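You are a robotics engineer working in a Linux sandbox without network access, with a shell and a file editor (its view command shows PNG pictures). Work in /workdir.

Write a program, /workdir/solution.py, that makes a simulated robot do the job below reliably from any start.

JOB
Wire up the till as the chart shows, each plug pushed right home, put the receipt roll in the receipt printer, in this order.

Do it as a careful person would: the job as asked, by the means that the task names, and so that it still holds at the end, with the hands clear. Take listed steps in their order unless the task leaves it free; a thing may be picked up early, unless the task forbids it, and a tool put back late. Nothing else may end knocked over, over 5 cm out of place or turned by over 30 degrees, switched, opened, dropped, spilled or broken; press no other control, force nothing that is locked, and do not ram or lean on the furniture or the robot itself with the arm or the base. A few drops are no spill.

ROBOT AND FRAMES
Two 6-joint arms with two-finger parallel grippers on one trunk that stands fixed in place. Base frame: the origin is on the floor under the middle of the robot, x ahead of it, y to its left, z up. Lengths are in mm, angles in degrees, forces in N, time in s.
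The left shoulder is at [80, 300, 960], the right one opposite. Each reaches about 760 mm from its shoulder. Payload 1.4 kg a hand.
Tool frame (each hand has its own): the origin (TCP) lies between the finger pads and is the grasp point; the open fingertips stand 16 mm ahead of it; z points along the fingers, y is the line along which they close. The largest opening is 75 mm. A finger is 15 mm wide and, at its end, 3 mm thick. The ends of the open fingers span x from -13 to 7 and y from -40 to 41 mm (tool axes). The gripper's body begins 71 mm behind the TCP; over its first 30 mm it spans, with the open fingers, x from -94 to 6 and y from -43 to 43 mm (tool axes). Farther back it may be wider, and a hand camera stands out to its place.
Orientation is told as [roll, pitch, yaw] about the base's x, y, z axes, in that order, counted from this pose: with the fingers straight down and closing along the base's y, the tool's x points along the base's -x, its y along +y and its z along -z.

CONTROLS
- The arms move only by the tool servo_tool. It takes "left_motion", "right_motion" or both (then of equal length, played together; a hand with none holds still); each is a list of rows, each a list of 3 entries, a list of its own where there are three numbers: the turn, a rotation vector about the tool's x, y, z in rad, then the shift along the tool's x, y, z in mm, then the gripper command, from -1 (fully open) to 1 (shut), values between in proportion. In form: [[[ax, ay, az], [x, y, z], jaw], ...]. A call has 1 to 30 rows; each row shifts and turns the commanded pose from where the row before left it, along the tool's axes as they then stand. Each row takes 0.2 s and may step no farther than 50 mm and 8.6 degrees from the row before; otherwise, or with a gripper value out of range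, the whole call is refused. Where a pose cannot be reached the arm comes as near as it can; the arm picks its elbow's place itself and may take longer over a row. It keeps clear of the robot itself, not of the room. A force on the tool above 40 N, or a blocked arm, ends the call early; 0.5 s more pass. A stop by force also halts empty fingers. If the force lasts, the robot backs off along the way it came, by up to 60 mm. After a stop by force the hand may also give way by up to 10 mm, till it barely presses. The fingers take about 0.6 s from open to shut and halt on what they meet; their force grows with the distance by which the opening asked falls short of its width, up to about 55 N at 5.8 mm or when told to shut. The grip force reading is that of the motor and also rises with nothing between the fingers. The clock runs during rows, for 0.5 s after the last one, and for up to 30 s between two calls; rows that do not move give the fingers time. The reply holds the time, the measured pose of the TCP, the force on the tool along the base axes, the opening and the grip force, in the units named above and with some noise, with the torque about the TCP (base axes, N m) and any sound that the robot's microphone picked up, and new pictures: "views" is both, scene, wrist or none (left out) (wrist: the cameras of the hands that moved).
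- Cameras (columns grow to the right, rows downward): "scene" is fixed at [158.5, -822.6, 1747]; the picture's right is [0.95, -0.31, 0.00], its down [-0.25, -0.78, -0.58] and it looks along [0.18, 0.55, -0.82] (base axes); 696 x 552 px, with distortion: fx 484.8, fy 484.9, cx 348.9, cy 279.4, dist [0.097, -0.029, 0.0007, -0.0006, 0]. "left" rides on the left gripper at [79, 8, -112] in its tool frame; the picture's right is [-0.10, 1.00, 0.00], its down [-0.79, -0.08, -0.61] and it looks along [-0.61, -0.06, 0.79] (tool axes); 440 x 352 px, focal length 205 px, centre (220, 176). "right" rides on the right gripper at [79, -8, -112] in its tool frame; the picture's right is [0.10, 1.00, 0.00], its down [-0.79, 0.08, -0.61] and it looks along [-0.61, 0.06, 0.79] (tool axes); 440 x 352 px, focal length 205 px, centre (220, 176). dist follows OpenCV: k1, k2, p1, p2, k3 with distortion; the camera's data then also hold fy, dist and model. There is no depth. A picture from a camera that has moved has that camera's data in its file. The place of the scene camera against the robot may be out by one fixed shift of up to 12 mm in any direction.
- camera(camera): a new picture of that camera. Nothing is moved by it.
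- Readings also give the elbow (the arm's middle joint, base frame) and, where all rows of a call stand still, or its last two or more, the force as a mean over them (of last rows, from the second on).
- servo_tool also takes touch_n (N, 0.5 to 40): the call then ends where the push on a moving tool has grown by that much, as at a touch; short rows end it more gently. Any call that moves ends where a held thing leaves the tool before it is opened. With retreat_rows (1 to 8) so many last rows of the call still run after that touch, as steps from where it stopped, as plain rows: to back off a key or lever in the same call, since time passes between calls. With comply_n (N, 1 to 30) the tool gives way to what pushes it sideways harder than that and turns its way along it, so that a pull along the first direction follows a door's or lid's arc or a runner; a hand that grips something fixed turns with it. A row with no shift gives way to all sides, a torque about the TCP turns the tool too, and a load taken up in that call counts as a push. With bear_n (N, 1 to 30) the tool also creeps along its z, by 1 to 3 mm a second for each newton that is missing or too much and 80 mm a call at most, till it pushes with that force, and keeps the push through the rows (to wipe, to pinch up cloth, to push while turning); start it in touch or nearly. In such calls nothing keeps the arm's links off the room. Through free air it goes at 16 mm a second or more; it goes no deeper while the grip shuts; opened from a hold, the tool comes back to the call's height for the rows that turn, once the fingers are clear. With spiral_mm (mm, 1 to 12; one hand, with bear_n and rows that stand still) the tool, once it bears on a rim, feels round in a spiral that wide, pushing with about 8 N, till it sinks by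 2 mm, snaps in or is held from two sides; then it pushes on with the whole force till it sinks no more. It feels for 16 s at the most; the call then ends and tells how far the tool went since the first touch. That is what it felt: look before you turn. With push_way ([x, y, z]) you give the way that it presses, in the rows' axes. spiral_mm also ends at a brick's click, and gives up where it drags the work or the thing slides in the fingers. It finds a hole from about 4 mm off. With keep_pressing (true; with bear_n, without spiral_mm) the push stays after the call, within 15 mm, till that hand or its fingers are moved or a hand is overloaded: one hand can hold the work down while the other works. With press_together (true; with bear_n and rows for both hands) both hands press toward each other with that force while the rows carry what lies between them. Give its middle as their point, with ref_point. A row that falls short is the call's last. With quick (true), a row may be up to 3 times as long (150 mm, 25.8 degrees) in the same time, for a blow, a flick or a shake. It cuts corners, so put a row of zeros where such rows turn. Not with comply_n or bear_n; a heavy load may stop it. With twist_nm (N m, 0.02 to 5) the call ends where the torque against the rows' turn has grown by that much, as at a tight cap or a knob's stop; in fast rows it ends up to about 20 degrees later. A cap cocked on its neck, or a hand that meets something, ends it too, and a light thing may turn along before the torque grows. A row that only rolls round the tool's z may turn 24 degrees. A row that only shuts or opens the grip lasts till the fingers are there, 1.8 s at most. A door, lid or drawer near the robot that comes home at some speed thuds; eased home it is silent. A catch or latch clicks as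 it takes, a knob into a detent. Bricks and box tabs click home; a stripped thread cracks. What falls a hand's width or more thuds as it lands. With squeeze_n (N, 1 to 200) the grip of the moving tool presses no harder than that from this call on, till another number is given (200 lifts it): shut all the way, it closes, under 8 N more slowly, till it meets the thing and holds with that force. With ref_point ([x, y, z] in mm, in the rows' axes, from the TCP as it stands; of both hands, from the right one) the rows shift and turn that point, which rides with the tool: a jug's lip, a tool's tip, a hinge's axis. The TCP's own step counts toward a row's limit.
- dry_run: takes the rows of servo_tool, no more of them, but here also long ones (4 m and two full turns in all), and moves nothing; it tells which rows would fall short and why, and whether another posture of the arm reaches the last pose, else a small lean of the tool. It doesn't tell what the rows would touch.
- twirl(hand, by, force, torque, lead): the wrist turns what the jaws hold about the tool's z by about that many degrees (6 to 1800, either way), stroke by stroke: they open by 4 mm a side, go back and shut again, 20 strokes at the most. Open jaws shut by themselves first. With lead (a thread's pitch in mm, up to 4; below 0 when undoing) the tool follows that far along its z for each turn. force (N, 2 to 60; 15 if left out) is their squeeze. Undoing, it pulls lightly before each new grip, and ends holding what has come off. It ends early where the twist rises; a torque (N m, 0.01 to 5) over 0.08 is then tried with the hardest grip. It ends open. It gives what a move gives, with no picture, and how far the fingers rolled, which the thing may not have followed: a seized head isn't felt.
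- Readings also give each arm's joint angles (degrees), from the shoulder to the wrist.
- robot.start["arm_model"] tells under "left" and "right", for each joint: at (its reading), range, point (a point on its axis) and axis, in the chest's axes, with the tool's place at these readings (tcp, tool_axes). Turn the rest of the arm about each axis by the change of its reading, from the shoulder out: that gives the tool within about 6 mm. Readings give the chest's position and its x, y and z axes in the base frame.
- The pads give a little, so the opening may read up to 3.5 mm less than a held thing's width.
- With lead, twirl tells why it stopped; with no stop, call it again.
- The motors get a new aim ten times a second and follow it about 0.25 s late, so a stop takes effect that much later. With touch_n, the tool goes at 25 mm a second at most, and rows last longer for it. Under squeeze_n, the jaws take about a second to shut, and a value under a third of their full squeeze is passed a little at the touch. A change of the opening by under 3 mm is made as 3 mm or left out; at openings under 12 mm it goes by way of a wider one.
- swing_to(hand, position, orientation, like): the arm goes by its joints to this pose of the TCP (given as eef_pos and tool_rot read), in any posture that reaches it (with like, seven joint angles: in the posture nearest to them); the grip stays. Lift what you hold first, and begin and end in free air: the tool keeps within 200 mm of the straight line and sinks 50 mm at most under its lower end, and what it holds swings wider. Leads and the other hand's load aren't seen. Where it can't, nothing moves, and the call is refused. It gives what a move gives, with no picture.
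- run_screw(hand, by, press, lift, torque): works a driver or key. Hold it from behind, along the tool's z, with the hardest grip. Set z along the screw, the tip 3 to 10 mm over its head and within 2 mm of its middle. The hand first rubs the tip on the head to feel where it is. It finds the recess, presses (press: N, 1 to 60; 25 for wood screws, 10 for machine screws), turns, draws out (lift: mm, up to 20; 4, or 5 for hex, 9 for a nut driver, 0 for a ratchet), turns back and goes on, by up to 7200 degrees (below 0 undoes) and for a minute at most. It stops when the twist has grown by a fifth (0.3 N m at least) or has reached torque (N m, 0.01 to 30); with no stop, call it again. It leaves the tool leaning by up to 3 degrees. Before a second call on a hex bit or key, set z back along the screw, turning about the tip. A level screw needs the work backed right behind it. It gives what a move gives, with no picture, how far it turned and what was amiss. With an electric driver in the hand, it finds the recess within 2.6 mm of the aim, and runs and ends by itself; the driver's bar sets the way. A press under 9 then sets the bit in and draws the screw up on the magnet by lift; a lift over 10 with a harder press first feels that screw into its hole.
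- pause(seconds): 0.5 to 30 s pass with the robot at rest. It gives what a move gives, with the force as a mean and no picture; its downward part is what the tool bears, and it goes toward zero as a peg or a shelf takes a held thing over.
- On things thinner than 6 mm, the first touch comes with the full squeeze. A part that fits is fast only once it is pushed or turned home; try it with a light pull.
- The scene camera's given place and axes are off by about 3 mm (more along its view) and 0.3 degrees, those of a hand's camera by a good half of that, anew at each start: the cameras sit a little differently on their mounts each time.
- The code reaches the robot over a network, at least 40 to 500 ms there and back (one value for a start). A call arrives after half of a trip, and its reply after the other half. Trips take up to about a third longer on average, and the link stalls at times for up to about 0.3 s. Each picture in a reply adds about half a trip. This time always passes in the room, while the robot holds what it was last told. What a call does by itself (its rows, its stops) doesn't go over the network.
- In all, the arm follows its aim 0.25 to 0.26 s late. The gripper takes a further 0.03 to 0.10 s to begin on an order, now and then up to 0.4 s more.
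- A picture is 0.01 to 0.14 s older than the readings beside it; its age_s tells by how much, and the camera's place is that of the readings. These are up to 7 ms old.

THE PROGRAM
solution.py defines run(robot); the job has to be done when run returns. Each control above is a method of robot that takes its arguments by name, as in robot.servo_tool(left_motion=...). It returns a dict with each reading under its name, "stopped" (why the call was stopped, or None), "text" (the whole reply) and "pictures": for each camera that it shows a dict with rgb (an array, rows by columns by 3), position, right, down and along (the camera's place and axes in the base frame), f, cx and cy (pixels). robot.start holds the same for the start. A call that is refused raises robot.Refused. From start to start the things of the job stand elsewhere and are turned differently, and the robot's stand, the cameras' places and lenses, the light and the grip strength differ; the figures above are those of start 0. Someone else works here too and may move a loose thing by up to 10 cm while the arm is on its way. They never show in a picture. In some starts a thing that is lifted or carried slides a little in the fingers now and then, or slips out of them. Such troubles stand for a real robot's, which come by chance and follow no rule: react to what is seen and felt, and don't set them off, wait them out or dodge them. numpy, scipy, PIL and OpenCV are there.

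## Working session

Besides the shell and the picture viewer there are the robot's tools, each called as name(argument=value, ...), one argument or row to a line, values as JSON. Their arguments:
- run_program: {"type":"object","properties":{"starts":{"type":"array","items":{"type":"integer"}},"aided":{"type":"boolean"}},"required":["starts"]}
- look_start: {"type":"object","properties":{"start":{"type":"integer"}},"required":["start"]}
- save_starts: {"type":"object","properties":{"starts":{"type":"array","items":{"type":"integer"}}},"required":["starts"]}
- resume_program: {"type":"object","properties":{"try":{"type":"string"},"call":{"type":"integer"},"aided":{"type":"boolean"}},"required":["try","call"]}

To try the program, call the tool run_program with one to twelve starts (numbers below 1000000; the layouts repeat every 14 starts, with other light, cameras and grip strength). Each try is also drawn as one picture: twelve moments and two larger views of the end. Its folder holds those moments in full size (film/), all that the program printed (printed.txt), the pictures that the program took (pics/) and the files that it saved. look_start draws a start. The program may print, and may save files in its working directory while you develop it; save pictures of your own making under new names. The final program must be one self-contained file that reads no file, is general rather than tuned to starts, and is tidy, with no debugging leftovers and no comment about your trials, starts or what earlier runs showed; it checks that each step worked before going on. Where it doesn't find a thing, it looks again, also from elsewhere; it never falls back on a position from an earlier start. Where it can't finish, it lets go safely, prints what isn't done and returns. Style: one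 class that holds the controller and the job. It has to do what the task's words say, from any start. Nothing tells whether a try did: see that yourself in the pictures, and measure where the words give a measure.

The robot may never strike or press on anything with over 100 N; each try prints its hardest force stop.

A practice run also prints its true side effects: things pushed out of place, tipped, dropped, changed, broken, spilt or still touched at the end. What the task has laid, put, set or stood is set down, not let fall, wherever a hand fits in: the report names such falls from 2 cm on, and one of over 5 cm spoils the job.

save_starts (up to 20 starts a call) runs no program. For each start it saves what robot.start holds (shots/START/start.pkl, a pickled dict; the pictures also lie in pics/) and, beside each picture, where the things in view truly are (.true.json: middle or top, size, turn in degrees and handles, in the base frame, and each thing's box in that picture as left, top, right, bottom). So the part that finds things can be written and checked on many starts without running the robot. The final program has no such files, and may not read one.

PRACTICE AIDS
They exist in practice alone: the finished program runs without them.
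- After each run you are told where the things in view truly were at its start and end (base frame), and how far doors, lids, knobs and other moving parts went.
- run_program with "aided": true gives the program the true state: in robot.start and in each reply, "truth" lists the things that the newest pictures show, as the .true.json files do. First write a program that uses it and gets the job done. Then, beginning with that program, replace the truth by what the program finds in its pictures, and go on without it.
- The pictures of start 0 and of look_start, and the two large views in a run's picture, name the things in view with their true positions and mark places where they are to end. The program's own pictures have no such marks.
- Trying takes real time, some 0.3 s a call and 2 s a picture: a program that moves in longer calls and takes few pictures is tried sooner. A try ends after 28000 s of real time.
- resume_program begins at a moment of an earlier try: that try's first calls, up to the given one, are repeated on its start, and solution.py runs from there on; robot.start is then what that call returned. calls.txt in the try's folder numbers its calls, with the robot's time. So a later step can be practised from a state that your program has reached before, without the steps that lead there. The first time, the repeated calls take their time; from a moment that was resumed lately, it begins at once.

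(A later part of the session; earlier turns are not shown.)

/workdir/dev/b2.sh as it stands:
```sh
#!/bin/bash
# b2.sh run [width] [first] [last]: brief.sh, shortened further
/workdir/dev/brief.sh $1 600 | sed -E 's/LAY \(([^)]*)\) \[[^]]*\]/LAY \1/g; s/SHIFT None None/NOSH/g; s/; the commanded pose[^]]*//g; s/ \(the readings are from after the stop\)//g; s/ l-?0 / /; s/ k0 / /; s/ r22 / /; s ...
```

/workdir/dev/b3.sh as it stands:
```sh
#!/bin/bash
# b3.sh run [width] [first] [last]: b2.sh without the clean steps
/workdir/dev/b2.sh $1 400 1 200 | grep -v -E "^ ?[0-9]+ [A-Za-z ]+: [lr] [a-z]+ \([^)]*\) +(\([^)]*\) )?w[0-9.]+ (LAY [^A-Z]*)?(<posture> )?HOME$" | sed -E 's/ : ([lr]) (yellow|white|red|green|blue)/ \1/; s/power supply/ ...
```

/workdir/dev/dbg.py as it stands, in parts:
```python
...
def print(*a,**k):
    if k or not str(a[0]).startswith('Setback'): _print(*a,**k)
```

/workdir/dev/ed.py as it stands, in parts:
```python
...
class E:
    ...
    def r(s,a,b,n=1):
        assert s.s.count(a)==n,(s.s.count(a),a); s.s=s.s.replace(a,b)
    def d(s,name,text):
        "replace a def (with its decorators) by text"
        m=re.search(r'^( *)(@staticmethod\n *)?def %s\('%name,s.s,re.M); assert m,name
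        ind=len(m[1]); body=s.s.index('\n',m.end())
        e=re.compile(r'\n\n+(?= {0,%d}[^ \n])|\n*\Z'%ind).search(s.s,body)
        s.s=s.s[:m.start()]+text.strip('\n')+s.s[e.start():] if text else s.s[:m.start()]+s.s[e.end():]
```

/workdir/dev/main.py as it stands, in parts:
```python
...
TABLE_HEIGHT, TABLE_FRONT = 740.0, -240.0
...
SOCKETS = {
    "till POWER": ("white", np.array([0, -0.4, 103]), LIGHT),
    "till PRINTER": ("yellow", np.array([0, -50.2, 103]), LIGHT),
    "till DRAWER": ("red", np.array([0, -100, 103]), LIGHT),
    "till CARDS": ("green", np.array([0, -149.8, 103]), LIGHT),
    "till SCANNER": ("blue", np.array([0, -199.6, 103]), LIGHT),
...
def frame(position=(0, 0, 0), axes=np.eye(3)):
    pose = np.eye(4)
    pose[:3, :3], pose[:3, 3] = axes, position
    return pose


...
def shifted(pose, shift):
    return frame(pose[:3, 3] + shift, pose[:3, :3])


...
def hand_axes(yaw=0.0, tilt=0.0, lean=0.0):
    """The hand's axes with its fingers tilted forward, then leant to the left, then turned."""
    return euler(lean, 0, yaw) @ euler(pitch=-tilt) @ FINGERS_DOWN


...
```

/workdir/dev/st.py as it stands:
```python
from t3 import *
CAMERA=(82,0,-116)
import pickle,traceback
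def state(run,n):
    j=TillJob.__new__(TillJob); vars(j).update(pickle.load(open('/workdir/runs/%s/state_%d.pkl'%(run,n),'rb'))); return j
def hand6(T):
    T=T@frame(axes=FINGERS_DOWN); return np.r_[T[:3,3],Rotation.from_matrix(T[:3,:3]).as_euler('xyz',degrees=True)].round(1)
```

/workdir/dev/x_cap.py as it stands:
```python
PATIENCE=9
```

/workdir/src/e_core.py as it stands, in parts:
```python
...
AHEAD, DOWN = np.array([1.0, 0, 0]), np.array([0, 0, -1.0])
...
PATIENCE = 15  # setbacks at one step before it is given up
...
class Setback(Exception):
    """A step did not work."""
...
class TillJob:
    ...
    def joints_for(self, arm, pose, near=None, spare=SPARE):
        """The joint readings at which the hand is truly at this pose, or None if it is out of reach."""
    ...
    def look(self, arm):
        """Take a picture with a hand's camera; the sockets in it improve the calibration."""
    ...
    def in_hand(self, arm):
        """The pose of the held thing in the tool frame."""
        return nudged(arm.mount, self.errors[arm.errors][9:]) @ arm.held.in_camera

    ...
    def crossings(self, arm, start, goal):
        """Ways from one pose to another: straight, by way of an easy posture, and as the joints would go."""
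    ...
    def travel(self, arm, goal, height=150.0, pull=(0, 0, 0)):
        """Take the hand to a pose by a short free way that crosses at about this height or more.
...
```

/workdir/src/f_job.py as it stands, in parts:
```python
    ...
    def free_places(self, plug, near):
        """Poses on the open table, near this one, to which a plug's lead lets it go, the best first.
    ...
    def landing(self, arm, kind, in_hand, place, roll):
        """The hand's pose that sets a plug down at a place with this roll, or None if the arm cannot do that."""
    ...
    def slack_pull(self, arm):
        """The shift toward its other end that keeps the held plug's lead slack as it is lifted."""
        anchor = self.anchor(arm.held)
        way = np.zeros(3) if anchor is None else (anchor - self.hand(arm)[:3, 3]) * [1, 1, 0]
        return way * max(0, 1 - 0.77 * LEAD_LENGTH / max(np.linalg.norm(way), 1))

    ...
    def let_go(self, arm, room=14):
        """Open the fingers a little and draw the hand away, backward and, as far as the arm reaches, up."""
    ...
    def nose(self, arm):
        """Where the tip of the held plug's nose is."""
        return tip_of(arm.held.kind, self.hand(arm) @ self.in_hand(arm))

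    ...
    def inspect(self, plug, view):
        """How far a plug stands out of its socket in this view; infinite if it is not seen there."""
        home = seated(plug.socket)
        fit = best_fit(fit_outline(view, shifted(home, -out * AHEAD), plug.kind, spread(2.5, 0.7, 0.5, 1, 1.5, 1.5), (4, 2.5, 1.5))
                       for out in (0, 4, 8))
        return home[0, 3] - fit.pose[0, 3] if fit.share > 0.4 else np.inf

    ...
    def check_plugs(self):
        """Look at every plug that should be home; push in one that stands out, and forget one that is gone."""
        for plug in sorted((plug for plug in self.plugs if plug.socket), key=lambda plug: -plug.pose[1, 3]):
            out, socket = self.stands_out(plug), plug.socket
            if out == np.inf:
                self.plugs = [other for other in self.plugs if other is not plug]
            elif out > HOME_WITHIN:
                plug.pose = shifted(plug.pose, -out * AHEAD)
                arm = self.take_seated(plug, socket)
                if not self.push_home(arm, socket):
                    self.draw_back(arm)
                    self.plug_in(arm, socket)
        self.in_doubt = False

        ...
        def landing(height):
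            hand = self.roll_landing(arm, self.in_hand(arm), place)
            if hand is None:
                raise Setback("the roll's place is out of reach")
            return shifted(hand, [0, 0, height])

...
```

View /workdir/pics/show.png

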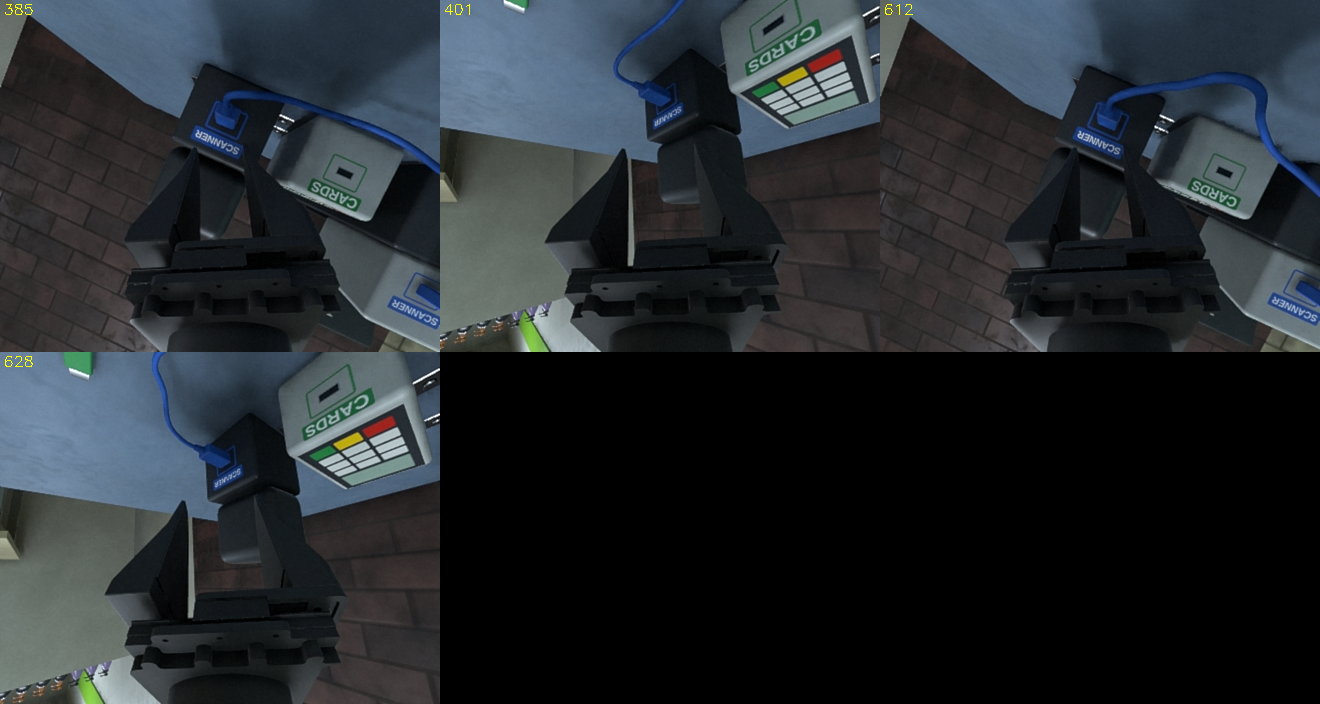

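```bash
cd /workdir; cat > /tmp/e3.py <<'EOF'
import sys; sys.path.insert(0,'/workdir/dev')
from ed import E
with E('src/e_core.py') as e:
    e.r("self.robot, self.reply, self.in_doubt = robot, robot.start, False","self.robot, self.reply = robot, robot.start\n        self.popped = False  # whether a plug was heard to come out that was not meant to")
    e.r('self.in_doubt |= "heard: pop" in reply["text"]','self.popped |= "heard: pop" in reply["text"]')
    e.r("""            flat = self.joints_for(arm, over) is None  # at full stretch, the hand cannot come down from above
            for crossing in self.crossings(arm, up, goal if flat else over):
""","""            flat = [self.joints_for(arm, pose) is None for pose in (up, over)]  # at full stretch the hand cannot rise
            for crossing in self.crossings(arm, start if flat[0] else up, goal if flat[1] else over):
""")
    e.r("+ 60 * flat, way))","+ 60 * sum(flat), way))")
with E('src/f_job.py') as e:
    e.r("""                self.let_go(arm)
                self.in_doubt |= self.inspect(plug, self.look(arm)) > HOME_WITHIN
""","""                self.let_go(arm)
""")
    e.r("""        socket = min(SOCKETS, key=lambda name: np.linalg.norm(SOCKETS[name][1] - self.nose(arm)))
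""","""        socket, popped = min(SOCKETS, key=lambda name: np.linalg.norm(SOCKETS[name][1] - self.nose(arm))), self.popped
""")
    e.r("""        if depth > -15 and np.hypot(*aside) < 25:
""","""        self.popped = popped
        if depth > -15 and np.hypot(*aside) < 25:
""")
    e.r("((0, 25), (25, 25), (-25, 25), (45, 25), (-45, 40))","INSPECTIONS")
    e.r("""            if out == np.inf:
""","""            if out == np.inf and self.popped:
""")
    e.r("            elif out > HOME_WITHIN:\n","            elif HOME_WITHIN < out < np.inf:\n")
    e.r("        self.in_doubt = False\n","        self.popped = False\n")
    e.r("""            if (self.in_doubt or not (sockets or checked)) and self.setbacks["check"] < PATIENCE:
                self.in_doubt = checked = True
                self.attempt("check", self.check_plugs)
""","""            if (self.popped or not (sockets or checked)) and self.setbacks["check"] < PATIENCE:
                checked = self.attempt("check", self.check_plugs)
""")
    e.r("            if self.in_doubt:\n","            if self.popped:\n")
    e.d('attempt','''
    def attempt(self, name, step, *arguments):
        """Try a step, and tell whether it went through; after each setback, its choices are varied more boldly."""
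        self.boldness = min(int(self.setbacks[name]), 3)
        try:
            step(*arguments)
        except (Setback, np.linalg.LinAlgError) as setback:
            self.setbacks[name] += 1
            self.recover(setback)
            return False
        return True
''')
    e.r("+ 60 * (side > 0) +","+ 150 * (side > 0) +")
    e.d('lay_down','''
    def lay_down(self, arm, places, roll):
        """Set the held plug down at the first of these places that the arm can reach, or else just as it is turned."""
        plug = arm.held
        below = self.hand(arm) @ self.in_hand(arm)
        below[0, 3] = np.clip(below[0, 3], TABLE_FRONT + 25, -60)
        for place, roll in [(place, roll) for place in places] + [(below, 0)]:
            hand = self.landing(arm, plug.kind, self.in_hand(arm), place, roll)
            if hand is not None:
                self.travel(arm, shifted(hand, [0, 0, 22]), 45, self.slack_pull(arm))
                self.follow(arm, [shifted(hand, DOWN)], 8)
                return self.let_go(arm)
        raise Setback(f"there is no place for a {plug.kind} plug")
''')
    e.r("self.lay_down(arm, [place], roll)","self.lay_down(arm, [place] + self.free_places(plug, place)[:60], roll)")
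    e.d('recover','''
    def recover(self, setback):
        """After a setback, leave the hands empty and off the table."""
        print(f"Setback: {setback}.")
        for arm in self.arms:
            for step in [self.unload] * 4 + [self.let_go]:
                with suppress(Setback):
                    step(arm)
                    break
''')
with E('src/e_core.py') as e:
    e.r('''HOME_WITHIN = 1.7''','''INSPECTIONS = (0, 25), (25, 25), (-25, 25), (45, 25), (-45, 40), (-30, 50), (-60, 40)  # yaw and tilt to look at a plug
HOME_WITHIN = 1.7''')
EOF
python /tmp/e3.py; grep -n in_doubt src/*.py dev/dbg.py; ./build.sh x_cap.py; cd dev; cat > r9.py <<'EOF'
from st import *
j=state('035_start23',496); j.popped=False
a=j.arms[0]
def follow(arm,poses,pace=30): print('follow',len(poses),[hand6(p).round().tolist() for p in poses[::max(1,len(poses)//5)]])
j.follow=follow
t=time.time()
for goal in (frame((-80,-150,188),hand_axes(0,25)),):
    try: j.travel(a,goal,160)
    except Setback as e: print(e)
print(time.time()-t)
EOF
OMP_NUM_THREADS=1 python r9.py
```

```text
follow 26 [[-207.0, -350.0, 92.0, 3.0, -5.0, -140.0], [-181.0, -308.0, 112.0, 7.0, -9.0, -112.0], [-154.0, -267.0, 132.0, 9.0, -14.0, -84.0], [-128.0, -225.0, 152.0, 8.0, -19.0, -55.0], [-101.0, -183.0, 172.0, 4.0, -23.0, -25.0], [-80.0, -150.0, 188.0, 0.0, -25.0, 0.0]]
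0.2225804328918457
```

```bash
cd /workdir; cat > /tmp/e4.py <<'EOF'
import sys; sys.path.insert(0,'/workdir/dev')
from ed import E
with E('src/e_core.py') as e:
    e.r("self.popped = False  # whether a plug was heard to come out that was not meant to","self.pops = 0  # how often a plug was heard to come out unmeant, since they were last checked")
    e.r('self.popped |= "heard: pop" in reply["text"]','self.pops += "heard: pop" in reply["text"]')
with E('src/f_job.py') as e:
    e.r("socket, popped = min(","socket, pops = min(")
    e.r("self.popped = popped","self.pops = pops")
    e.r("        self.popped = False\n","        self.pops -= pops\n")
    e.r('''push in one that stands out, and forget one that is gone."""
''','''push in one that stands out, and forget one that is gone."""
        pops = self.pops
''')
    e.s=e.s.replace("self.popped","self.pops")
EOF
python /tmp/e4.py; grep -n "pops\|popped" src/*.py; ./build.sh x_cap.py
```

```text
src/e_core.py:51:        self.pops = 0  # how often a plug was heard to come out unmeant, since they were last checked
src/e_core.py:204:        self.pops += "heard: pop" in reply["text"]
src/f_job.py:489:        socket, pops = min(SOCKETS, key=lambda name: np.linalg.norm(SOCKETS[name][1] - self.nose(arm))), self.pops
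src/f_job.py:494:        self.pops = pops
src/f_job.py:534:        pops = self.pops
src/f_job.py:537:            if out == np.inf and self.pops:
src/f_job.py:545:        self.pops -= pops
src/f_job.py:661:            if (self.pops or not (sockets or checked)) and self.setbacks["check"] < PATIENCE:
src/f_job.py:763:            if self.pops:
```

run_program(
  starts=[196,197,198,199,200,201,202,203,204,206,207,209],
)

```text
start 196: the program ran to its end; ended at 1083 s after 340 calls; force stops 0; side effects: none; picture: runs/036_start196/film.png
truly, at the start (base frame, mm): white lead middle [470.0, 142.0, 744.0]; white plug middle [459.0, -31.0, 746.0], turned 177.0 degrees; white plug middle [472.0, 316.0, 747.0], turned 1.0 degrees; yellow lead middle [490.0, 69.0, 745.0]; yellow plug middle [512.0, -102.0, 747.0], turned -178.0 degrees; yellow plug middle [442.0, 237.0, 748.0], turned 21.0 degrees; red lead middle [463.0, -346.0, 743.0]; red plug middle [449.0, -171.0, 747.0], turned 4.0 degrees; red plug middle [476.0, -521.0, 747.0], turned -176.0 degrees; green lead middle [369.0, -476.0, 743.0]; green plug middle [369.0, -302.0, 745.0], turned 0.0 degrees; green plug middle [369.0, -649.0, 745.0], turned 180.0 degrees; blue lead middle [521.0, -382.0, 743.0]; blue plug middle [521.0, -208.0, 745.0], turned 0.0 degrees; blue plug middle [521.0, -555.0, 745.0], turned 180.0 degrees; receipt roll middle [500.0, 225.0, 769.0], turned 0.0 degrees
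truly, at the end (base frame, mm): white lead middle [461.0, 20.0, 797.0]; white plug middle [529.0, -99.0, 843.0], turned -93.0 degrees; white plug middle [529.0, 135.0, 770.0], turned -89.0 degrees; yellow lead middle [447.0, -54.0, 796.0]; yellow plug middle [530.0, 30.0, 780.0], turned -90.0 degrees; yellow plug middle [531.0, -150.0, 843.0], turned -90.0 degrees; red lead middle [437.0, -221.0, 792.0]; red plug middle [531.0, -200.0, 843.0], turned -90.0 degrees; red plug middle [531.0, -260.0, 780.0], turned -90.0 degrees; green lead middle [449.0, -314.0, 785.0]; green plug middle [528.0, -250.0, 843.0], turned -90.0 degrees; green plug middle [528.0, -405.0, 780.0], turned -90.0 degrees; blue lead middle [522.0, -382.0, 743.0]; blue plug middle [521.0, -208.0, 745.0], turned 0.0 degrees; blue plug middle [531.0, -556.0, 745.0], turned -174.0 degrees; receipt roll middle [500.0, 225.0, 769.0], turned 0.0 degrees
Not done: the till SCANNER socket lacks its plug; the scanner socket lacks its plug; the roll is not in the printer.

start 197: the program ran to its end; ended at 1102 s after 405 calls; force stops 0; side effects: none; picture: runs/036_start197/film.png
truly, at the start (base frame, mm): white lead middle [345.0, 136.0, 743.0]; white plug middle [312.0, -35.0, 746.0], turned 169.0 degrees; white plug middle [377.0, 306.0, 746.0], turned -11.0 degrees; yellow lead middle [419.0, 135.0, 744.0]; yellow plug middle [408.0, -43.0, 747.0], turned 173.0 degrees; yellow plug middle [450.0, 305.0, 747.0], turned -7.0 degrees; red lead middle [416.0, -395.0, 743.0]; red plug middle [417.0, -226.0, 747.0], turned -11.0 degrees; red plug middle [426.0, -567.0, 747.0], turned 177.0 degrees; green lead middle [305.0, -370.0, 743.0]; green plug middle [303.0,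 -197.0, 745.0], turned 1.0 degrees; green plug middle [307.0, -544.0, 745.0], turned -179.0 degrees; blue lead middle [450.0, -496.0, 745.0]; blue plug middle [438.0, -330.0, 746.0], turned -8.0 degrees; blue plug middle [454.0, -661.0, 745.0], turned 167.0 degrees; receipt roll middle [450.0, 225.0, 769.0], turned 0.0 degrees
truly, at the end (base frame, mm): white lead middle [412.0, 19.0, 797.0]; white plug middle [479.0, -100.0, 843.0], turned -91.0 degrees; white plug middle [479.0, 135.0, 770.0], turned -90.0 degrees; yellow lead middle [396.0, -54.0, 796.0]; yellow plug middle [481.0, 30.0, 780.0], turned -90.0 degrees; yellow plug middle [481.0, -150.0, 843.0], turned -90.0 degrees; red lead middle [387.0, -223.0, 791.0]; red plug middle [481.0, -200.0, 843.0], turned -90.0 degrees; red plug middle [480.0, -260.0, 780.0], turned -91.0 degrees; green lead middle [399.0, -315.0, 786.0]; green plug middle [478.0, -250.0, 843.0], turned -90.0 degrees; green plug middle [479.0, -405.0, 780.0], turned -90.0 degrees; blue lead middle [414.0, -398.0, 788.0]; blue plug middle [478.0, -300.0, 843.0], turned -90.0 degrees; blue plug middle [478.0, -515.0, 780.0], turned -90.0 degrees; receipt roll middle [550.0, 29.0, 804.0], turned -1.0 degrees
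The till is wired up and the roll is in the printer.

start 198: the program ran to its end; ended at 1121 s after 355 calls; force stops 0; side effects: none; picture: runs/036_start198/film.png
truly, at the start (base frame, mm): white lead middle [327.0, 206.0, 743.0]; white plug middle [347.0, 33.0, 746.0], turned -173.0 degrees; white plug middle [307.0, 378.0, 746.0], turned 7.0 degrees; yellow lead middle [419.0, 111.0, 743.0]; yellow plug middle [445.0, -62.0, 747.0], turned -171.0 degrees; yellow plug middle [393.0, 285.0, 747.0], turned 8.0 degrees; red lead middle [469.0, -342.0, 743.0]; red plug middle [459.0, -167.0, 747.0], turned 3.0 degrees; red plug middle [479.0, -517.0, 747.0], turned -177.0 degrees; green lead middle [313.0, -277.0, 743.0]; green plug middle [310.0, -103.0, 745.0], turned 1.0 degrees; green plug middle [316.0, -450.0, 745.0], turned -179.0 degrees; blue lead middle [415.0, -340.0, 743.0]; blue plug middle [393.0, -168.0, 745.0], turned 7.0 degrees; blue plug middle [437.0, -512.0, 745.0], turned -173.0 degrees; receipt roll middle [450.0, 325.0, 769.0], turned 0.0 degrees
truly, at the end (base frame, mm): white lead middle [413.0, 118.0, 796.0]; white plug middle [479.0, 0.0, 843.0], turned -90.0 degrees; white plug middle [479.0, 235.0, 770.0], turned -90.0 degrees; yellow lead middle [397.0, 46.0, 795.0]; yellow plug middle [480.0, -50.0, 843.0], turned -90.0 degrees; yellow plug middle [481.0, 130.0, 780.0], turned -90.0 degrees; red lead middle [389.0, -122.0, 793.0]; red plug middle [480.0, -160.0, 780.0], turned -90.0 degrees; red plug middle [481.0, -100.0, 843.0], turned -90.0 degrees; green lead middle [397.0, -218.0, 788.0]; green plug middle [479.0, -150.0, 843.0], turned -90.0 degrees; green plug middle [478.0, -305.0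, 780.0], turned -90.0 degrees; blue lead middle [413.0, -299.0, 788.0]; blue plug middle [478.0, -200.0, 843.0], turned -90.0 degrees; blue plug middle [479.0, -415.0, 780.0], turned -90.0 degrees; receipt roll middle [551.0, 130.0, 804.0], turned 0.0 degrees
The till is wired up and the roll is in the printer.

start 199: the program ran to its end; ended at 1831 s after 637 calls; force stops 0; side effects: none; picture: runs/036_start199/film.png
truly, at the start (base frame, mm): white lead middle [395.0, 59.0, 743.0]; white plug middle [404.0, -112.0, 746.0], turned 177.0 degrees; white plug middle [395.0, 229.0, 747.0], turned -9.0 degrees; yellow lead middle [382.0, 196.0, 743.0]; yellow plug middle [390.0, 20.0, 748.0], turned -179.0 degrees; yellow plug middle [357.0, 371.0, 747.0], turned 10.0 degrees; red lead middle [443.0, -370.0, 743.0]; red plug middle [447.0, -195.0, 747.0], turned -1.0 degrees; red plug middle [439.0, -546.0, 747.0], turned 179.0 degrees; green lead middle [310.0, -366.0, 743.0]; green plug middle [325.0, -194.0, 745.0], turned -5.0 degrees; green plug middle [294.0, -539.0, 745.0], turned 175.0 degrees; blue lead middle [350.0, -282.0, 743.0]; blue plug middle [320.0, -110.0, 745.0], turned 5.0 degrees; blue plug middle [350.0, -455.0, 745.0], turned -175.0 degrees; receipt roll middle [450.0, 325.0, 769.0], turned 0.0 degrees
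truly, at the end (base frame, mm): white lead middle [414.0, 114.0, 802.0]; white plug middle [479.0, 0.0, 843.0], turned 90.0 degrees; white plug middle [479.0, 235.0, 770.0], turned 90.0 degrees; yellow lead middle [409.0, 62.0, 793.0]; yellow plug middle [481.0, -50.0, 843.0], turned -90.0 degrees; yellow plug middle [481.0, 130.0, 780.0], turned -90.0 degrees; red lead middle [388.0, -126.0, 790.0]; red plug middle [481.0, -100.0, 843.0], turned -90.0 degrees; red plug middle [481.0, -160.0, 780.0], turned -90.0 degrees; green lead middle [399.0, -215.0, 787.0]; green plug middle [479.0, -150.0, 843.0], turned -90.0 degrees; green plug middle [479.0, -305.0, 780.0], turned -90.0 degrees; blue lead middle [407.0, -302.0, 793.0]; blue plug middle [479.0, -200.0, 843.0], turned -90.0 degrees; blue plug middle [479.0, -415.0, 780.0], turned -90.0 degrees; receipt roll middle [552.0, 130.0, 804.0], turned 0.0 degrees
The till is wired up and the roll is in the printer.

start 200: the program ran to its end; ended at 1192 s after 429 calls; force stops 0; side effects: none; picture: runs/036_start200/film.png
truly, at the start (base frame, mm): white lead middle [378.0, 143.0, 743.0]; white plug middle [376.0, -31.0, 746.0], turned 179.0 degrees; white plug middle [380.0, 317.0, 746.0], turned -1.0 degrees; yellow lead middle [530.0, 190.0, 743.0]; yellow plug middle [511.0, 13.0, 747.0], turned 178.0 degrees; yellow plug middle [523.0, 363.0, 747.0], turned -2.0 degrees; red lead middle [495.0, -411.0, 743.0]; red plug middle [512.0, -237.0, 747.0], turned -6.0 degrees; red plug middle [478.0, -586.0, 747.0], turned 174.0 degrees; green lead middle [358.0, -284.0, 743.0]; green plug middle [352.0, -110.0, 745.0], turned 2.0 degrees; green plug middle [364.0, -457.0,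 745.0], turned -178.0 degrees; blue lead middle [435.0, -314.0, 743.0]; blue plug middle [440.0, -140.0, 745.0], turned -2.0 degrees; blue plug middle [430.0, -487.0, 745.0], turned 178.0 degrees; receipt roll middle [500.0, 275.0, 769.0], turned 0.0 degrees
truly, at the end (base frame, mm): white lead middle [462.0, 68.0, 796.0]; white plug middle [529.0, -50.0, 843.0], turned -91.0 degrees; white plug middle [529.0, 185.0, 770.0], turned -90.0 degrees; yellow lead middle [445.0, -22.0, 796.0]; yellow plug middle [531.0, -100.0, 843.0], turned -90.0 degrees; yellow plug middle [531.0, 80.0, 780.0], turned -90.0 degrees; red lead middle [369.0, -195.0, 742.0]; red plug middle [283.0, -200.0, 619.0], turned 85.0 degrees; red plug middle [531.0, -210.0, 780.0], turned -90.0 degrees; green lead middle [448.0, -265.0, 787.0]; green plug middle [529.0, -355.0, 780.0], turned -90.0 degrees; green plug middle [528.0, -200.0, 843.0], turned -90.0 degrees; blue lead middle [463.0, -348.0, 788.0]; blue plug middle [529.0, -250.0, 843.0], turned -90.0 degrees; blue plug middle [529.0, -465.0, 780.0], turned -90.0 degrees; receipt roll middle [500.0, 275.0, 769.0], turned 0.0 degrees
Not done: the till DRAWER socket lacks its plug; the roll is not in the printer.

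start 201: the program ran to its end; ended at 1058 s after 382 calls; force stops 0; side effects: none; picture: runs/036_start201/film.png
truly, at the start (base frame, mm): white lead middle [315.0, 7.0, 743.0]; white plug middle [318.0, -167.0, 746.0], turned -179.0 degrees; white plug middle [311.0, 181.0, 746.0], turned 1.0 degrees; yellow lead middle [408.0, 86.0, 743.0]; yellow plug middle [438.0, -87.0, 747.0], turned -170.0 degrees; yellow plug middle [379.0, 259.0, 747.0], turned 10.0 degrees; red lead middle [429.0, -407.0, 744.0]; red plug middle [400.0, -234.0, 747.0], turned 9.0 degrees; red plug middle [454.0, -580.0, 747.0], turned -174.0 degrees; green lead middle [309.0, -409.0, 743.0]; green plug middle [296.0, -236.0, 745.0], turned 4.0 degrees; green plug middle [322.0, -582.0, 745.0], turned -176.0 degrees; blue lead middle [433.0, -424.0, 743.0]; blue plug middle [464.0, -253.0, 745.0], turned -10.0 degrees; blue plug middle [401.0, -594.0, 745.0], turned 169.0 degrees; receipt roll middle [450.0, 225.0, 769.0], turned 0.0 degrees
truly, at the end (base frame, mm): white lead middle [410.0, 19.0, 796.0]; white plug middle [478.0, -99.0, 843.0], turned -93.0 degrees; white plug middle [478.0, 134.0, 770.0], turned -88.0 degrees; yellow lead middle [399.0, -56.0, 790.0]; yellow plug middle [480.0, 30.0, 780.0], turned -90.0 degrees; yellow plug middle [481.0, -150.0, 843.0], turned -90.0 degrees; red lead middle [388.0, -219.0, 792.0]; red plug middle [481.0, -200.0, 843.0], turned -90.0 degrees; red plug middle [480.0, -260.0, 780.0], turned -90.0 degrees; green lead middle [396.0, -320.0, 789.0]; green plug middle [478.0, -250.0, 843.0], turned -90.0 degrees; green plug middle [479.0, -405.0, 780.0], turned -90.0 degrees; blue lead middle [413.0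, -398.0, 789.0]; blue plug middle [479.0, -300.0, 843.0], turned -90.0 degrees; blue plug middle [479.0, -515.0, 780.0], turned -90.0 degrees; receipt roll middle [549.0, 32.0, 804.0], turned 0.0 degrees
The till is wired up and the roll is in the printer.

start 202: the program ran to its end; ended at 1003 s after 362 calls; force stops 0; side effects: none; picture: runs/036_start202/film.png
truly, at the start (base frame, mm): white lead middle [414.0, 64.0, 743.0]; white plug middle [434.0, -109.0, 746.0], turned -173.0 degrees; white plug middle [394.0, 236.0, 746.0], turned 7.0 degrees; yellow lead middle [457.0, -13.0, 743.0]; yellow plug middle [456.0, -188.0, 747.0], turned 180.0 degrees; yellow plug middle [459.0, 163.0, 747.0], turned -1.0 degrees; red lead middle [425.0, -375.0, 743.0]; red plug middle [406.0, -202.0, 747.0], turned 5.0 degrees; red plug middle [444.0, -548.0, 747.0], turned -175.0 degrees; green lead middle [350.0, -300.0, 743.0]; green plug middle [353.0, -127.0, 745.0], turned -1.0 degrees; green plug middle [347.0, -474.0, 745.0], turned 179.0 degrees; blue lead middle [416.0, -447.0, 744.0]; blue plug middle [447.0, -276.0, 746.0], turned -12.0 degrees; blue plug middle [403.0, -620.0, 745.0], turned 180.0 degrees; receipt roll middle [450.0, 275.0, 769.0], turned 0.0 degrees
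truly, at the end (base frame, mm): white lead middle [412.0, 68.0, 797.0]; white plug middle [479.0, -50.0, 843.0], turned -90.0 degrees; white plug middle [479.0, 185.0, 770.0], turned -90.0 degrees; yellow lead middle [397.0, -5.0, 793.0]; yellow plug middle [480.0, 80.0, 780.0], turned -90.0 degrees; red lead middle [388.0, -173.0, 793.0]; red plug middle [481.0, -210.0, 780.0], turned -90.0 degrees; red plug middle [481.0, -150.0, 843.0], turned -90.0 degrees; green lead middle [399.0, -264.0, 787.0]; green plug middle [479.0, -200.0, 843.0], turned -90.0 degrees; green plug middle [479.0, -355.0, 780.0], turned -90.0 degrees; blue lead middle [413.0, -348.0, 789.0]; blue plug middle [479.0, -250.0, 843.0], turned -90.0 degrees; blue plug middle [479.0, -465.0, 780.0], turned -90.0 degrees; receipt roll middle [553.0, 80.0, 804.0], turned 0.0 degrees; receipt printer top [550.0, 80.0, 780.0], turned -90.0 degrees
The till is wired up and the roll is in the printer.

start 203: the program ran to its end; ended at 997 s after 369 calls; force stops 0; side effects: none; picture: runs/036_start203/film.png
truly, at the start (base frame, mm): white lead middle [333.0, 107.0, 743.0]; white plug middle [322.0, -65.0, 746.0], turned -180.0 degrees; white plug middle [382.0, 268.0, 746.0], turned -26.0 degrees; yellow lead middle [372.0, 9.0, 743.0]; yellow plug middle [368.0, -165.0, 747.0], turned -180.0 degrees; yellow plug middle [397.0, 180.0, 747.0], turned -15.0 degrees; red lead middle [444.0, -424.0, 743.0]; red plug middle [428.0, -249.0, 747.0], turned 6.0 degrees; red plug middle [462.0, -598.0, 747.0], turned -174.0 degrees; green lead middle [303.0, -464.0, 743.0]; green plug middle [288.0, -291.0, 745.0], turned 5.0 degrees; green plug middle [318.0, -637.0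, 745.0], turned -175.0 degrees; blue lead middle [330.0, -391.0, 743.0]; blue plug middle [301.0, -220.0, 745.0], turned 10.0 degrees; blue plug middle [358.0, -562.0, 745.0], turned -170.0 degrees; receipt roll middle [450.0, 225.0, 769.0], turned 0.0 degrees
truly, at the end (base frame, mm): white lead middle [412.0, 19.0, 797.0]; white plug middle [479.0, -100.0, 843.0], turned -91.0 degrees; white plug middle [479.0, 135.0, 770.0], turned -90.0 degrees; yellow lead middle [398.0, -55.0, 792.0]; yellow plug middle [481.0, -150.0, 843.0], turned -90.0 degrees; yellow plug middle [481.0, 30.0, 780.0], turned -90.0 degrees; red lead middle [386.0, -232.0, 794.0]; red plug middle [481.0, -200.0, 843.0], turned -90.0 degrees; red plug middle [481.0, -260.0, 780.0], turned -90.0 degrees; green lead middle [399.0, -314.0, 786.0]; green plug middle [479.0, -250.0, 843.0], turned -90.0 degrees; green plug middle [478.0, -405.0, 780.0], turned -90.0 degrees; blue lead middle [413.0, -398.0, 788.0]; blue plug middle [479.0, -300.0, 843.0], turned -90.0 degrees; blue plug middle [478.0, -515.0, 780.0], turned -90.0 degrees; receipt roll middle [551.0, 31.0, 804.0], turned 0.0 degrees
The till is wired up and the roll is in the printer.

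start 204: the program ran to its end; ended at 1068 s after 374 calls; force stops 0; side effects: none; picture: runs/036_start204/film.png
truly, at the start (base frame, mm): white lead middle [306.0, 188.0, 743.0]; white plug middle [312.0, 15.0, 746.0], turned -178.0 degrees; white plug middle [301.0, 362.0, 746.0], turned 2.0 degrees; yellow lead middle [376.0, 136.0, 743.0]; yellow plug middle [365.0, -39.0, 747.0], turned 176.0 degrees; yellow plug middle [388.0, 311.0, 747.0], turned -4.0 degrees; red lead middle [458.0, -291.0, 743.0]; red plug middle [450.0, -116.0, 747.0], turned 3.0 degrees; red plug middle [467.0, -466.0, 747.0], turned -177.0 degrees; green lead middle [309.0, -271.0, 743.0]; green plug middle [299.0, -97.0, 745.0], turned 3.0 degrees; green plug middle [319.0, -444.0, 745.0], turned -177.0 degrees; blue lead middle [372.0, -287.0, 743.0]; blue plug middle [360.0, -114.0, 745.0], turned 4.0 degrees; blue plug middle [383.0, -460.0, 745.0], turned -176.0 degrees; receipt roll middle [450.0, 325.0, 769.0], turned 0.0 degrees
truly, at the end (base frame, mm): white lead middle [413.0, 118.0, 796.0]; white plug middle [479.0, 0.0, 843.0], turned -90.0 degrees; white plug middle [479.0, 235.0, 770.0], turned -90.0 degrees; yellow lead middle [397.0, 45.0, 795.0]; yellow plug middle [480.0, -50.0, 843.0], turned -90.0 degrees; yellow plug middle [481.0, 130.0, 780.0], turned -90.0 degrees; red lead middle [387.0, -120.0, 793.0]; red plug middle [481.0, -100.0, 843.0], turned -90.0 degrees; red plug middle [481.0, -160.0, 780.0], turned -90.0 degrees; green lead middle [398.0, -217.0, 786.0]; green plug middle [479.0, -150.0, 843.0], turned -90.0 degrees; green plug middle [479.0, -305.0, 780.0], turned -90.0 degrees; blue lead middle [413.0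, -298.0, 788.0]; blue plug middle [479.0, -200.0, 843.0], turned -90.0 degrees; blue plug middle [478.0, -415.0, 780.0], turned -90.0 degrees; receipt roll middle [550.0, 130.0, 804.0], turned 0.0 degrees
The till is wired up and the roll is in the printer.

start 206: the program ran to its end; ended at 1010 s after 373 calls; force stops 0; side effects: none; picture: runs/036_start206/film.png
truly, at the start (base frame, mm): white lead middle [354.0, 120.0, 743.0]; white plug middle [343.0, -53.0, 746.0], turned 177.0 degrees; white plug middle [364.0, 293.0, 746.0], turned -3.0 degrees; yellow lead middle [448.0, 162.0, 743.0]; yellow plug middle [486.0, -9.0, 747.0], turned -168.0 degrees; yellow plug middle [411.0, 333.0, 747.0], turned 12.0 degrees; red lead middle [515.0, -411.0, 743.0]; red plug middle [487.0, -238.0, 747.0], turned 9.0 degrees; red plug middle [544.0, -584.0, 747.0], turned -171.0 degrees; green lead middle [355.0, -384.0, 743.0]; green plug middle [369.0, -211.0, 745.0], turned -5.0 degrees; green plug middle [340.0, -557.0, 745.0], turned 175.0 degrees; blue lead middle [448.0, -309.0, 743.0]; blue plug middle [486.0, -140.0, 745.0], turned -12.0 degrees; blue plug middle [411.0, -478.0, 745.0], turned 168.0 degrees; receipt roll middle [500.0, 275.0, 769.0], turned 0.0 degrees
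truly, at the end (base frame, mm): white lead middle [462.0, 68.0, 797.0]; white plug middle [529.0, -50.0, 843.0], turned -90.0 degrees; white plug middle [529.0, 185.0, 770.0], turned -89.0 degrees; yellow lead middle [448.0, -6.0, 791.0]; yellow plug middle [530.0, -100.0, 842.0], turned -90.0 degrees; yellow plug middle [531.0, 80.0, 780.0], turned -90.0 degrees; red lead middle [437.0, -181.0, 793.0]; red plug middle [531.0, -210.0, 780.0], turned -90.0 degrees; red plug middle [531.0, -150.0, 843.0], turned -90.0 degrees; green lead middle [448.0, -266.0, 787.0]; green plug middle [529.0, -200.0, 843.0], turned -90.0 degrees; green plug middle [529.0, -355.0, 780.0], turned -90.0 degrees; blue lead middle [465.0, -347.0, 788.0]; blue plug middle [529.0, -250.0, 843.0], turned -90.0 degrees; blue plug middle [528.0, -465.0, 780.0], turned -90.0 degrees; receipt roll middle [599.0, 81.0, 804.0], turned -1.0 degrees
The till is wired up and the roll is in the printer.

start 207: the program ran to its end; ended at 999 s after 369 calls; force stops 0; side effects: none; picture: runs/036_start207/film.png
truly, at the start (base frame, mm): white lead middle [312.0, 176.0, 743.0]; white plug middle [298.0, 2.0, 746.0], turned 175.0 degrees; white plug middle [326.0, 349.0, 746.0], turned -5.0 degrees; yellow lead middle [388.0, 175.0, 743.0]; yellow plug middle [407.0, 0.0, 747.0], turned -174.0 degrees; yellow plug middle [369.0, 349.0, 747.0], turned 6.0 degrees; red lead middle [438.0, -216.0, 743.0]; red plug middle [454.0, -41.0, 747.0], turned -5.0 degrees; red plug middle [422.0, -391.0, 747.0], turned 175.0 degrees; green lead middle [300.0, -246.0, 743.0]; green plug middle [307.0, -73.0, 745.0], turned -2.0 degrees; green plug middle [293.0, -420.0, 745.0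], turned 178.0 degrees; blue lead middle [485.0, -363.0, 743.0]; blue plug middle [451.0, -194.0, 745.0], turned 11.0 degrees; blue plug middle [516.0, -535.0, 745.0], turned -169.0 degrees; receipt roll middle [450.0, 375.0, 769.0], turned 0.0 degrees
truly, at the end (base frame, mm): white lead middle [412.0, 168.0, 795.0]; white plug middle [479.0, 50.0, 842.0], turned -90.0 degrees; white plug middle [479.0, 285.0, 770.0], turned -89.0 degrees; yellow lead middle [397.0, 96.0, 796.0]; yellow plug middle [481.0, 0.0, 843.0], turned -90.0 degrees; yellow plug middle [481.0, 180.0, 780.0], turned -90.0 degrees; red lead middle [388.0, -72.0, 791.0]; red plug middle [481.0, -50.0, 843.0], turned -90.0 degrees; red plug middle [480.0, -110.0, 780.0], turned -90.0 degrees; green lead middle [399.0, -164.0, 786.0]; green plug middle [479.0, -100.0, 843.0], turned -90.0 degrees; green plug middle [478.0, -255.0, 780.0], turned -90.0 degrees; blue lead middle [408.0, -254.0, 800.0]; blue plug middle [478.0, -150.0, 843.0], turned -90.0 degrees; blue plug middle [479.0, -365.0, 780.0], turned -90.0 degrees; receipt roll middle [552.0, 181.0, 804.0], turned 0.0 degrees
The till is wired up and the roll is in the printer.

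start 209: the program ran to its end; ended at 1051 s after 349 calls; force stops 0; side effects: none; picture: runs/036_start209/film.png
truly, at the start (base frame, mm): white lead middle [317.0, 158.0, 743.0]; white plug middle [302.0, -15.0, 746.0], turned 175.0 degrees; white plug middle [332.0, 331.0, 746.0], turned -5.0 degrees; yellow lead middle [469.0, -22.0, 743.0]; yellow plug middle [468.0, -197.0, 747.0], turned 180.0 degrees; yellow plug middle [470.0, 154.0, 747.0], turned 0.0 degrees; red lead middle [463.0, -409.0, 743.0]; red plug middle [432.0, -237.0, 747.0], turned 10.0 degrees; red plug middle [494.0, -582.0, 747.0], turned -170.0 degrees; green lead middle [329.0, -297.0, 743.0]; green plug middle [313.0, -124.0, 745.0], turned 5.0 degrees; green plug middle [344.0, -469.0, 745.0], turned -175.0 degrees; blue lead middle [368.0, -380.0, 743.0]; blue plug middle [368.0, -207.0, 745.0], turned 0.0 degrees; blue plug middle [368.0, -553.0, 745.0], turned 180.0 degrees; receipt roll middle [450.0, 275.0, 769.0], turned 0.0 degrees
truly, at the end (base frame, mm): white lead middle [412.0, 68.0, 798.0]; white plug middle [479.0, -50.0, 843.0], turned -90.0 degrees; white plug middle [479.0, 185.0, 770.0], turned -89.0 degrees; yellow lead middle [471.0, -23.0, 743.0]; yellow plug middle [482.0, -199.0, 747.0], turned -171.0 degrees; yellow plug middle [477.0, 153.0, 747.0], turned -3.0 degrees; red lead middle [388.0, -183.0, 793.0]; red plug middle [481.0, -210.0, 780.0], turned -90.0 degrees; red plug middle [481.0, -150.0, 843.0], turned -90.0 degrees; green lead middle [398.0, -266.0, 787.0]; green plug middle [478.0, -200.0, 843.0], turned -90.0 degrees; green plug middle [479.0, -355.0, 780.0], turned -90.0 degrees; blue lead middle [413.0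, -348.0, 789.0]; blue plug middle [479.0, -250.0, 843.0], turned -90.0 degrees; blue plug middle [479.0, -465.0, 780.0], turned -90.0 degrees; receipt printer top [550.0, 80.0, 780.0], turned -90.0 degrees
Not done: the till PRINTER socket lacks its plug; the receipt printer socket lacks its plug; the roll is not in the printer.
```

```bash
cd /workdir; for s in 196 209 200 199; do echo == $s; dev/b3.sh 036_start$s 170 1 24; done; for s in 197 198 201 202 203 204 206 207; do dev/b3.sh 036_start$s 150 1 12 | grep -E "SB|END| M "; done
```

```text
== 196
 SH(-70 1/-88)
 23 printer l (-32 1/-88) (t35 l18 s0) w15.0
 233 CARDS r (-144 -557/-74)  w15.7 HOME SH(-70 -456/-89)
 256 scanner r (-24 -456/-89) (t0 l18 r12 s0) SB missed <posture> NOSH SB no blue plug is within reach NOSH SB no blue plug is within reach NOSH SB no blue plug is within
 283 scanner r (-28 -161/73)R33 (t50 k-20 r14 s-45) SB lies tipped NOSH SB no blue plug is within reach NOSH SB no blue plug is within reach NOSH SB no blue plug is withi
 340 END 1082.60 real 665 cpu 135 {'scanner': 9, 'SCANNER': 9}
== 209
 SH(-70 -113/-89)
 21 printer l (-27 -143/-89) (t35 l18 k20 r12 s0) SB missed NOSH SH(-70 204/88)
 38 printer l (-23 204/88) (t0 l26 k200 r12 s0) SB missed NOSH SB no yellow plug is within reach NOSH SB no yellow plug is within reach NOSH SB no yellow plug is within r
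 164 DRAWER r (-134 -449/-90) (t43 s1) SB missed SH(-86 -447/-94)
 175 DRAWER r (-136 -447/-94) (t20 s0 u7.7) w15.0
 211 cr r (-152 -411/-85)  w15.8 LAY -110 -570/-70 HOME SH(-94 -482/-72)
 241 CARDS r (-119 -452/-12) (t35 r14 s-45) SB lies tipped SH(-162 -578/-107) 145.00
 243 CARDS r (-112 -458 12/-17)R88P-5 (t0 s0 u9.35) w10.2
 349 END 1050.60 real 693 cpu 136 {'printer': 9, 'PRINTER': 9, 'DRAWER': 2, 'CARDS': 2}
== 200
 137 drawer r (-66 -535/-94) (t48.5 k12 s-10) w15.0 LAY -150 -402/-70 HOME SH(-153 -436/-94)
 163 DRAWER r (-203 -406/-94) (t20 s0 u7.7) w14.7
 179 DRAWER r (-150 -420/-91)  SB has moved
 181 DRAWER r (-154 -431 13/-92)  w15.0 <blocked (outside)> <blocked (outside)> <blocked (outside)> <blocked (outside)> M !! ['stopp
 241 DRAWER r (-160 -377/-68)  SB has moved
 243 DRAWER r (-160 -387 14/-74)P-11 (t43 r12 s-10) SB lies tipped
 245 DRAWER r (-16 -160 40/0) (t48.5 s-10) w15.0 <pop'> LAY -166 -394/-70 HOME
 276 DRAWER r (-168 -404/-77) (t43 k12 s-10) SB otherface SH(-195 -408/-137) 145.00
 287 DRAWER r (-167 -408/-77)R90 (t0 k160 s0 u8.8) w12.9
 303 DRAWER r (-173 -395/-85)  SB lies tipped
 429 END 1191.70 real 739 cpu 65 {'DRAWER': 9, 'red': 1}
== 199
 53 PRINTER r (-122 -131/-62)  w15.1 M HOME SH(-129 225/72)
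 88 psu l (-129 45/72) (t20 k-20 s0) w12.1 <pop'> out 2.21 1.00 OUT
 139 PRINTER l (-16 130 40/0)  w15.1 <pop'> LAY -135 -121/-70 HOME SH(-116 -153/-86)
 174 PRINTER r (-116 -93/-56) (t0 k180 s0 u7.7) w14.9 SH(-121 -137/-96)
 190 PRINTER r (-121 -107/-66) (t20 k180 s0 u7.7) w14.8
 205 PRINTER r (-127 -111/-71) (t43 k12 s-3) w15.1 HOME SH(-78 -146/-49)
 229 psu r (-28 -146/-49) (t0 l-26 k160 r12 s0) SB missed
 273 POWER l (-192 66/-66)  w12.1 HOME SH(-72 -196/89)
 298 drawer l (-47 -196/89) (t35 l34 k180 r12 s0) SB has moved
 304 drawer r (-56 -545/-90) (t48.5 l9 s-3) w15.1 LAY -110 -424/-70 <blocked> <blocked> <blocked> M <blocked> !! ['blocke
 366 drawer r (-67 -162/1) (t48.5 s-3) w14.9 LAY -110 -424/-70 HOME SH(-96 -432/-74)
 398 DRAWER r (-121 -432/-74) (t20 r12 s0 u7.7) w14.9
 489 scanner r (-146 -451/-89) (t48.5 k12 s1) w15.8 LAY -135 -666/-70 M M SB sits askew in the fingers
 616 roll (-47 323 33/-0) w56.9 636 BAY ok 0.68
 637 END 1831.30 real 1067 cpu 106 {'PRINTER': 2, 'psu': 2, 'yellow': 1, 'drawer': 2, 'scanner': 1}
 174 DRAWER r (-156 -393/-169) (t20 k180 s0) SB otherface NOSH
 405 END 1101.60 real 667 cpu 76 {'DRAWER': 2, 'red': 1}
 355 END 1120.70 real 627 cpu 59 {}
 382 END 1057.50 real 625 cpu 69 {}
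 40 printer r (-70 195/89)  SB has moved
 362 END 1003.10 real 619 cpu 69 {'printer': 1}
 23 printer r (-97 282/75)  w15.1 LAY -135 -121/-70 M HOME
 369 END 997.10 real 601 cpu 61 {}
 240 CARDS r (-146 -572/-85)  w15.8 M HOME
 374 END 1067.40 real 640 cpu 60 {}
 253 scanner r (-134 -430/-102) (t43 s-10) w15.8 LAY -135 -666/-70 M HOME
 373 END 1010.20 real 614 cpu 55 {}
 223 CARDS r (-147 -551/-71)  w15.8 M HOME SH(-70 -586/-79)
 369 END 999.30 real 602 cpu 57 {}
```

```bash
cd /workdir; grep -E "^ *(25[4-9]|26[0-9]|27[0-2]) " runs/036_start196/dbg.txt | cut -c1-200 | head -16; grep -E "^ *(2[0-9]|3[0-9]|4[0-9]|50) " runs/036_start209/dbg.txt | cut -c1-190 | head -24; grep -h -A6 -E "WORK scanner : r blue \(-2" runs/027_start182/dbg.txt | cut -c1-150 | head -8
```

```text
 254 HOME till CARDS
 256   look r marks 5 [-111.1 -457.3 168.3 -0.2 -19.9 -0.3] corr [-0.1 0.4 -0.3]
 256   table b(-24 -456 6 / -89)1.0 b(-23 -103 4 / 83)0.7? roll (-46 323 31 / 0)
 256 SHIFT (-70 -456 6 / -89) 0
 256 WORK scanner : r blue (-24 -456 6 / -89) (t0 l18 k0 r12 s0 u0)
 258   look r marks 1 [-51.7 -429.2 93.5 18.0 -0.1 -88.9] corr [-0.2 1.1 -0.3]
 262   look r marks 1 [-23.3 -456.1 43.2 18.2 0.1 -89.4] corr [1.3 2.6 -0.5]
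 267 SETBACK scanner : the fingers missed a blue plug [25.9, 0.0]
 268 !! ["right hand out of reach, approached as far as the arm can: row 1 (row 1: the arm can't take that pose from this posture; short by 0.0 mm and 3.0 degrees)"]
  21   look r marks 6 [-145.1 -282.3 165.5 -0.6 0.1 -0.4] corr [1.0 1.7 0.7]
  21   table r(-62 -188 6 / 100)1.0 r(1 -533 6 / -78)1.0 g(-150 -422 5 / -84)1.0 b(-127 -505 6 / -90)1.0 b(-127 -155 6 / 90)1.0 g(-182 -72 5 / 94)1.0 y(-27 -143 7 / -89)0.9 y(-23 204 6 / 88)
  21 SHIFT (-70 -113 7 / -89) 0
  21 WORK receipt printer : l yellow (-27 -143 7 / -89) (t35 l18 k20 r12 s0 u0)
  24   look l marks 3 [-54.1 -114.3 91.7 21.8 -32.8 -80.5] corr [4.3 4.0 -1.2]
  28   look l marks 1 [-33.0 -142.6 36.4 21.3 -32.4 -81.8] corr [-0.1 0.0 -0.7]
  33 SETBACK receipt printer : the fingers missed a yellow plug [0.0, 3.6]
  38   look r marks 6 [-112.9 -145.1 161.6 -0.2 -19.5 0.4] corr [-0.4 0.1 -0.2]
  38   table y(-13 -147 8 / -79)1.0 b(-127 -156 8 / 89)1.0 r(-62 -190 7 / 100)0.9 r(1 -533 6 / -78)0.9 g(-150 -422 5 / -84)0.9 b(-127 -505 6 / -90)0.9 g(-182 -72 5 / 94)0.9 y(-23 204 6 / 88)
  38 SHIFT None None
  38 SHIFT (-70 204 7 / 88) 0
  38 WORK receipt printer : l yellow (-23 204 6 / 88) (t0 l26 k200 r12 s0 u0)
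  41   look l marks 1 [-55.5 225.8 91.5 26.7 -2.4 -71.7] corr [1.8 -0.1 2.0]
  45   look l marks 1 [-25.5 195.0 45.7 26.2 -1.1 -72.3] corr [0.7 0.5 0.8]
  48 SETBACK receipt printer : the fingers missed a yellow plug [0.0, 3.6]
 268 WORK scanner : r blue (-24 -456 6 / -89) (t0 l18 k0 r12 s0 u0)
 270   look r marks 1 [-51.8 -430.3 93.1 18.2 -0.1 -88.8] corr [-1.0 -0.6 -0.5]
 274   look r marks 1 [-25.5 -456.8 42.5 18.1 0.0 -90.2] corr [1.0 2.3 -0.7]
 279   picked w 17.20 prior [8.8 -0.0 -13.0 0.0 -47.3 -0.0]
 285   look r marks 5 [-142.6 -459.2 158.6 1.0 -19.4 -0.8] corr [-0.7 -0.2 -1.1]
 285   table b(-69 -462 6 / -91)1.0 b(-17 -327 6 / -71)0.7? roll (-45 323 31 / -0)
 285 WORK scanner : r blue (-69 -462 6 / -91) (t48.5 l0 k12 r22 s-3 u0)
```

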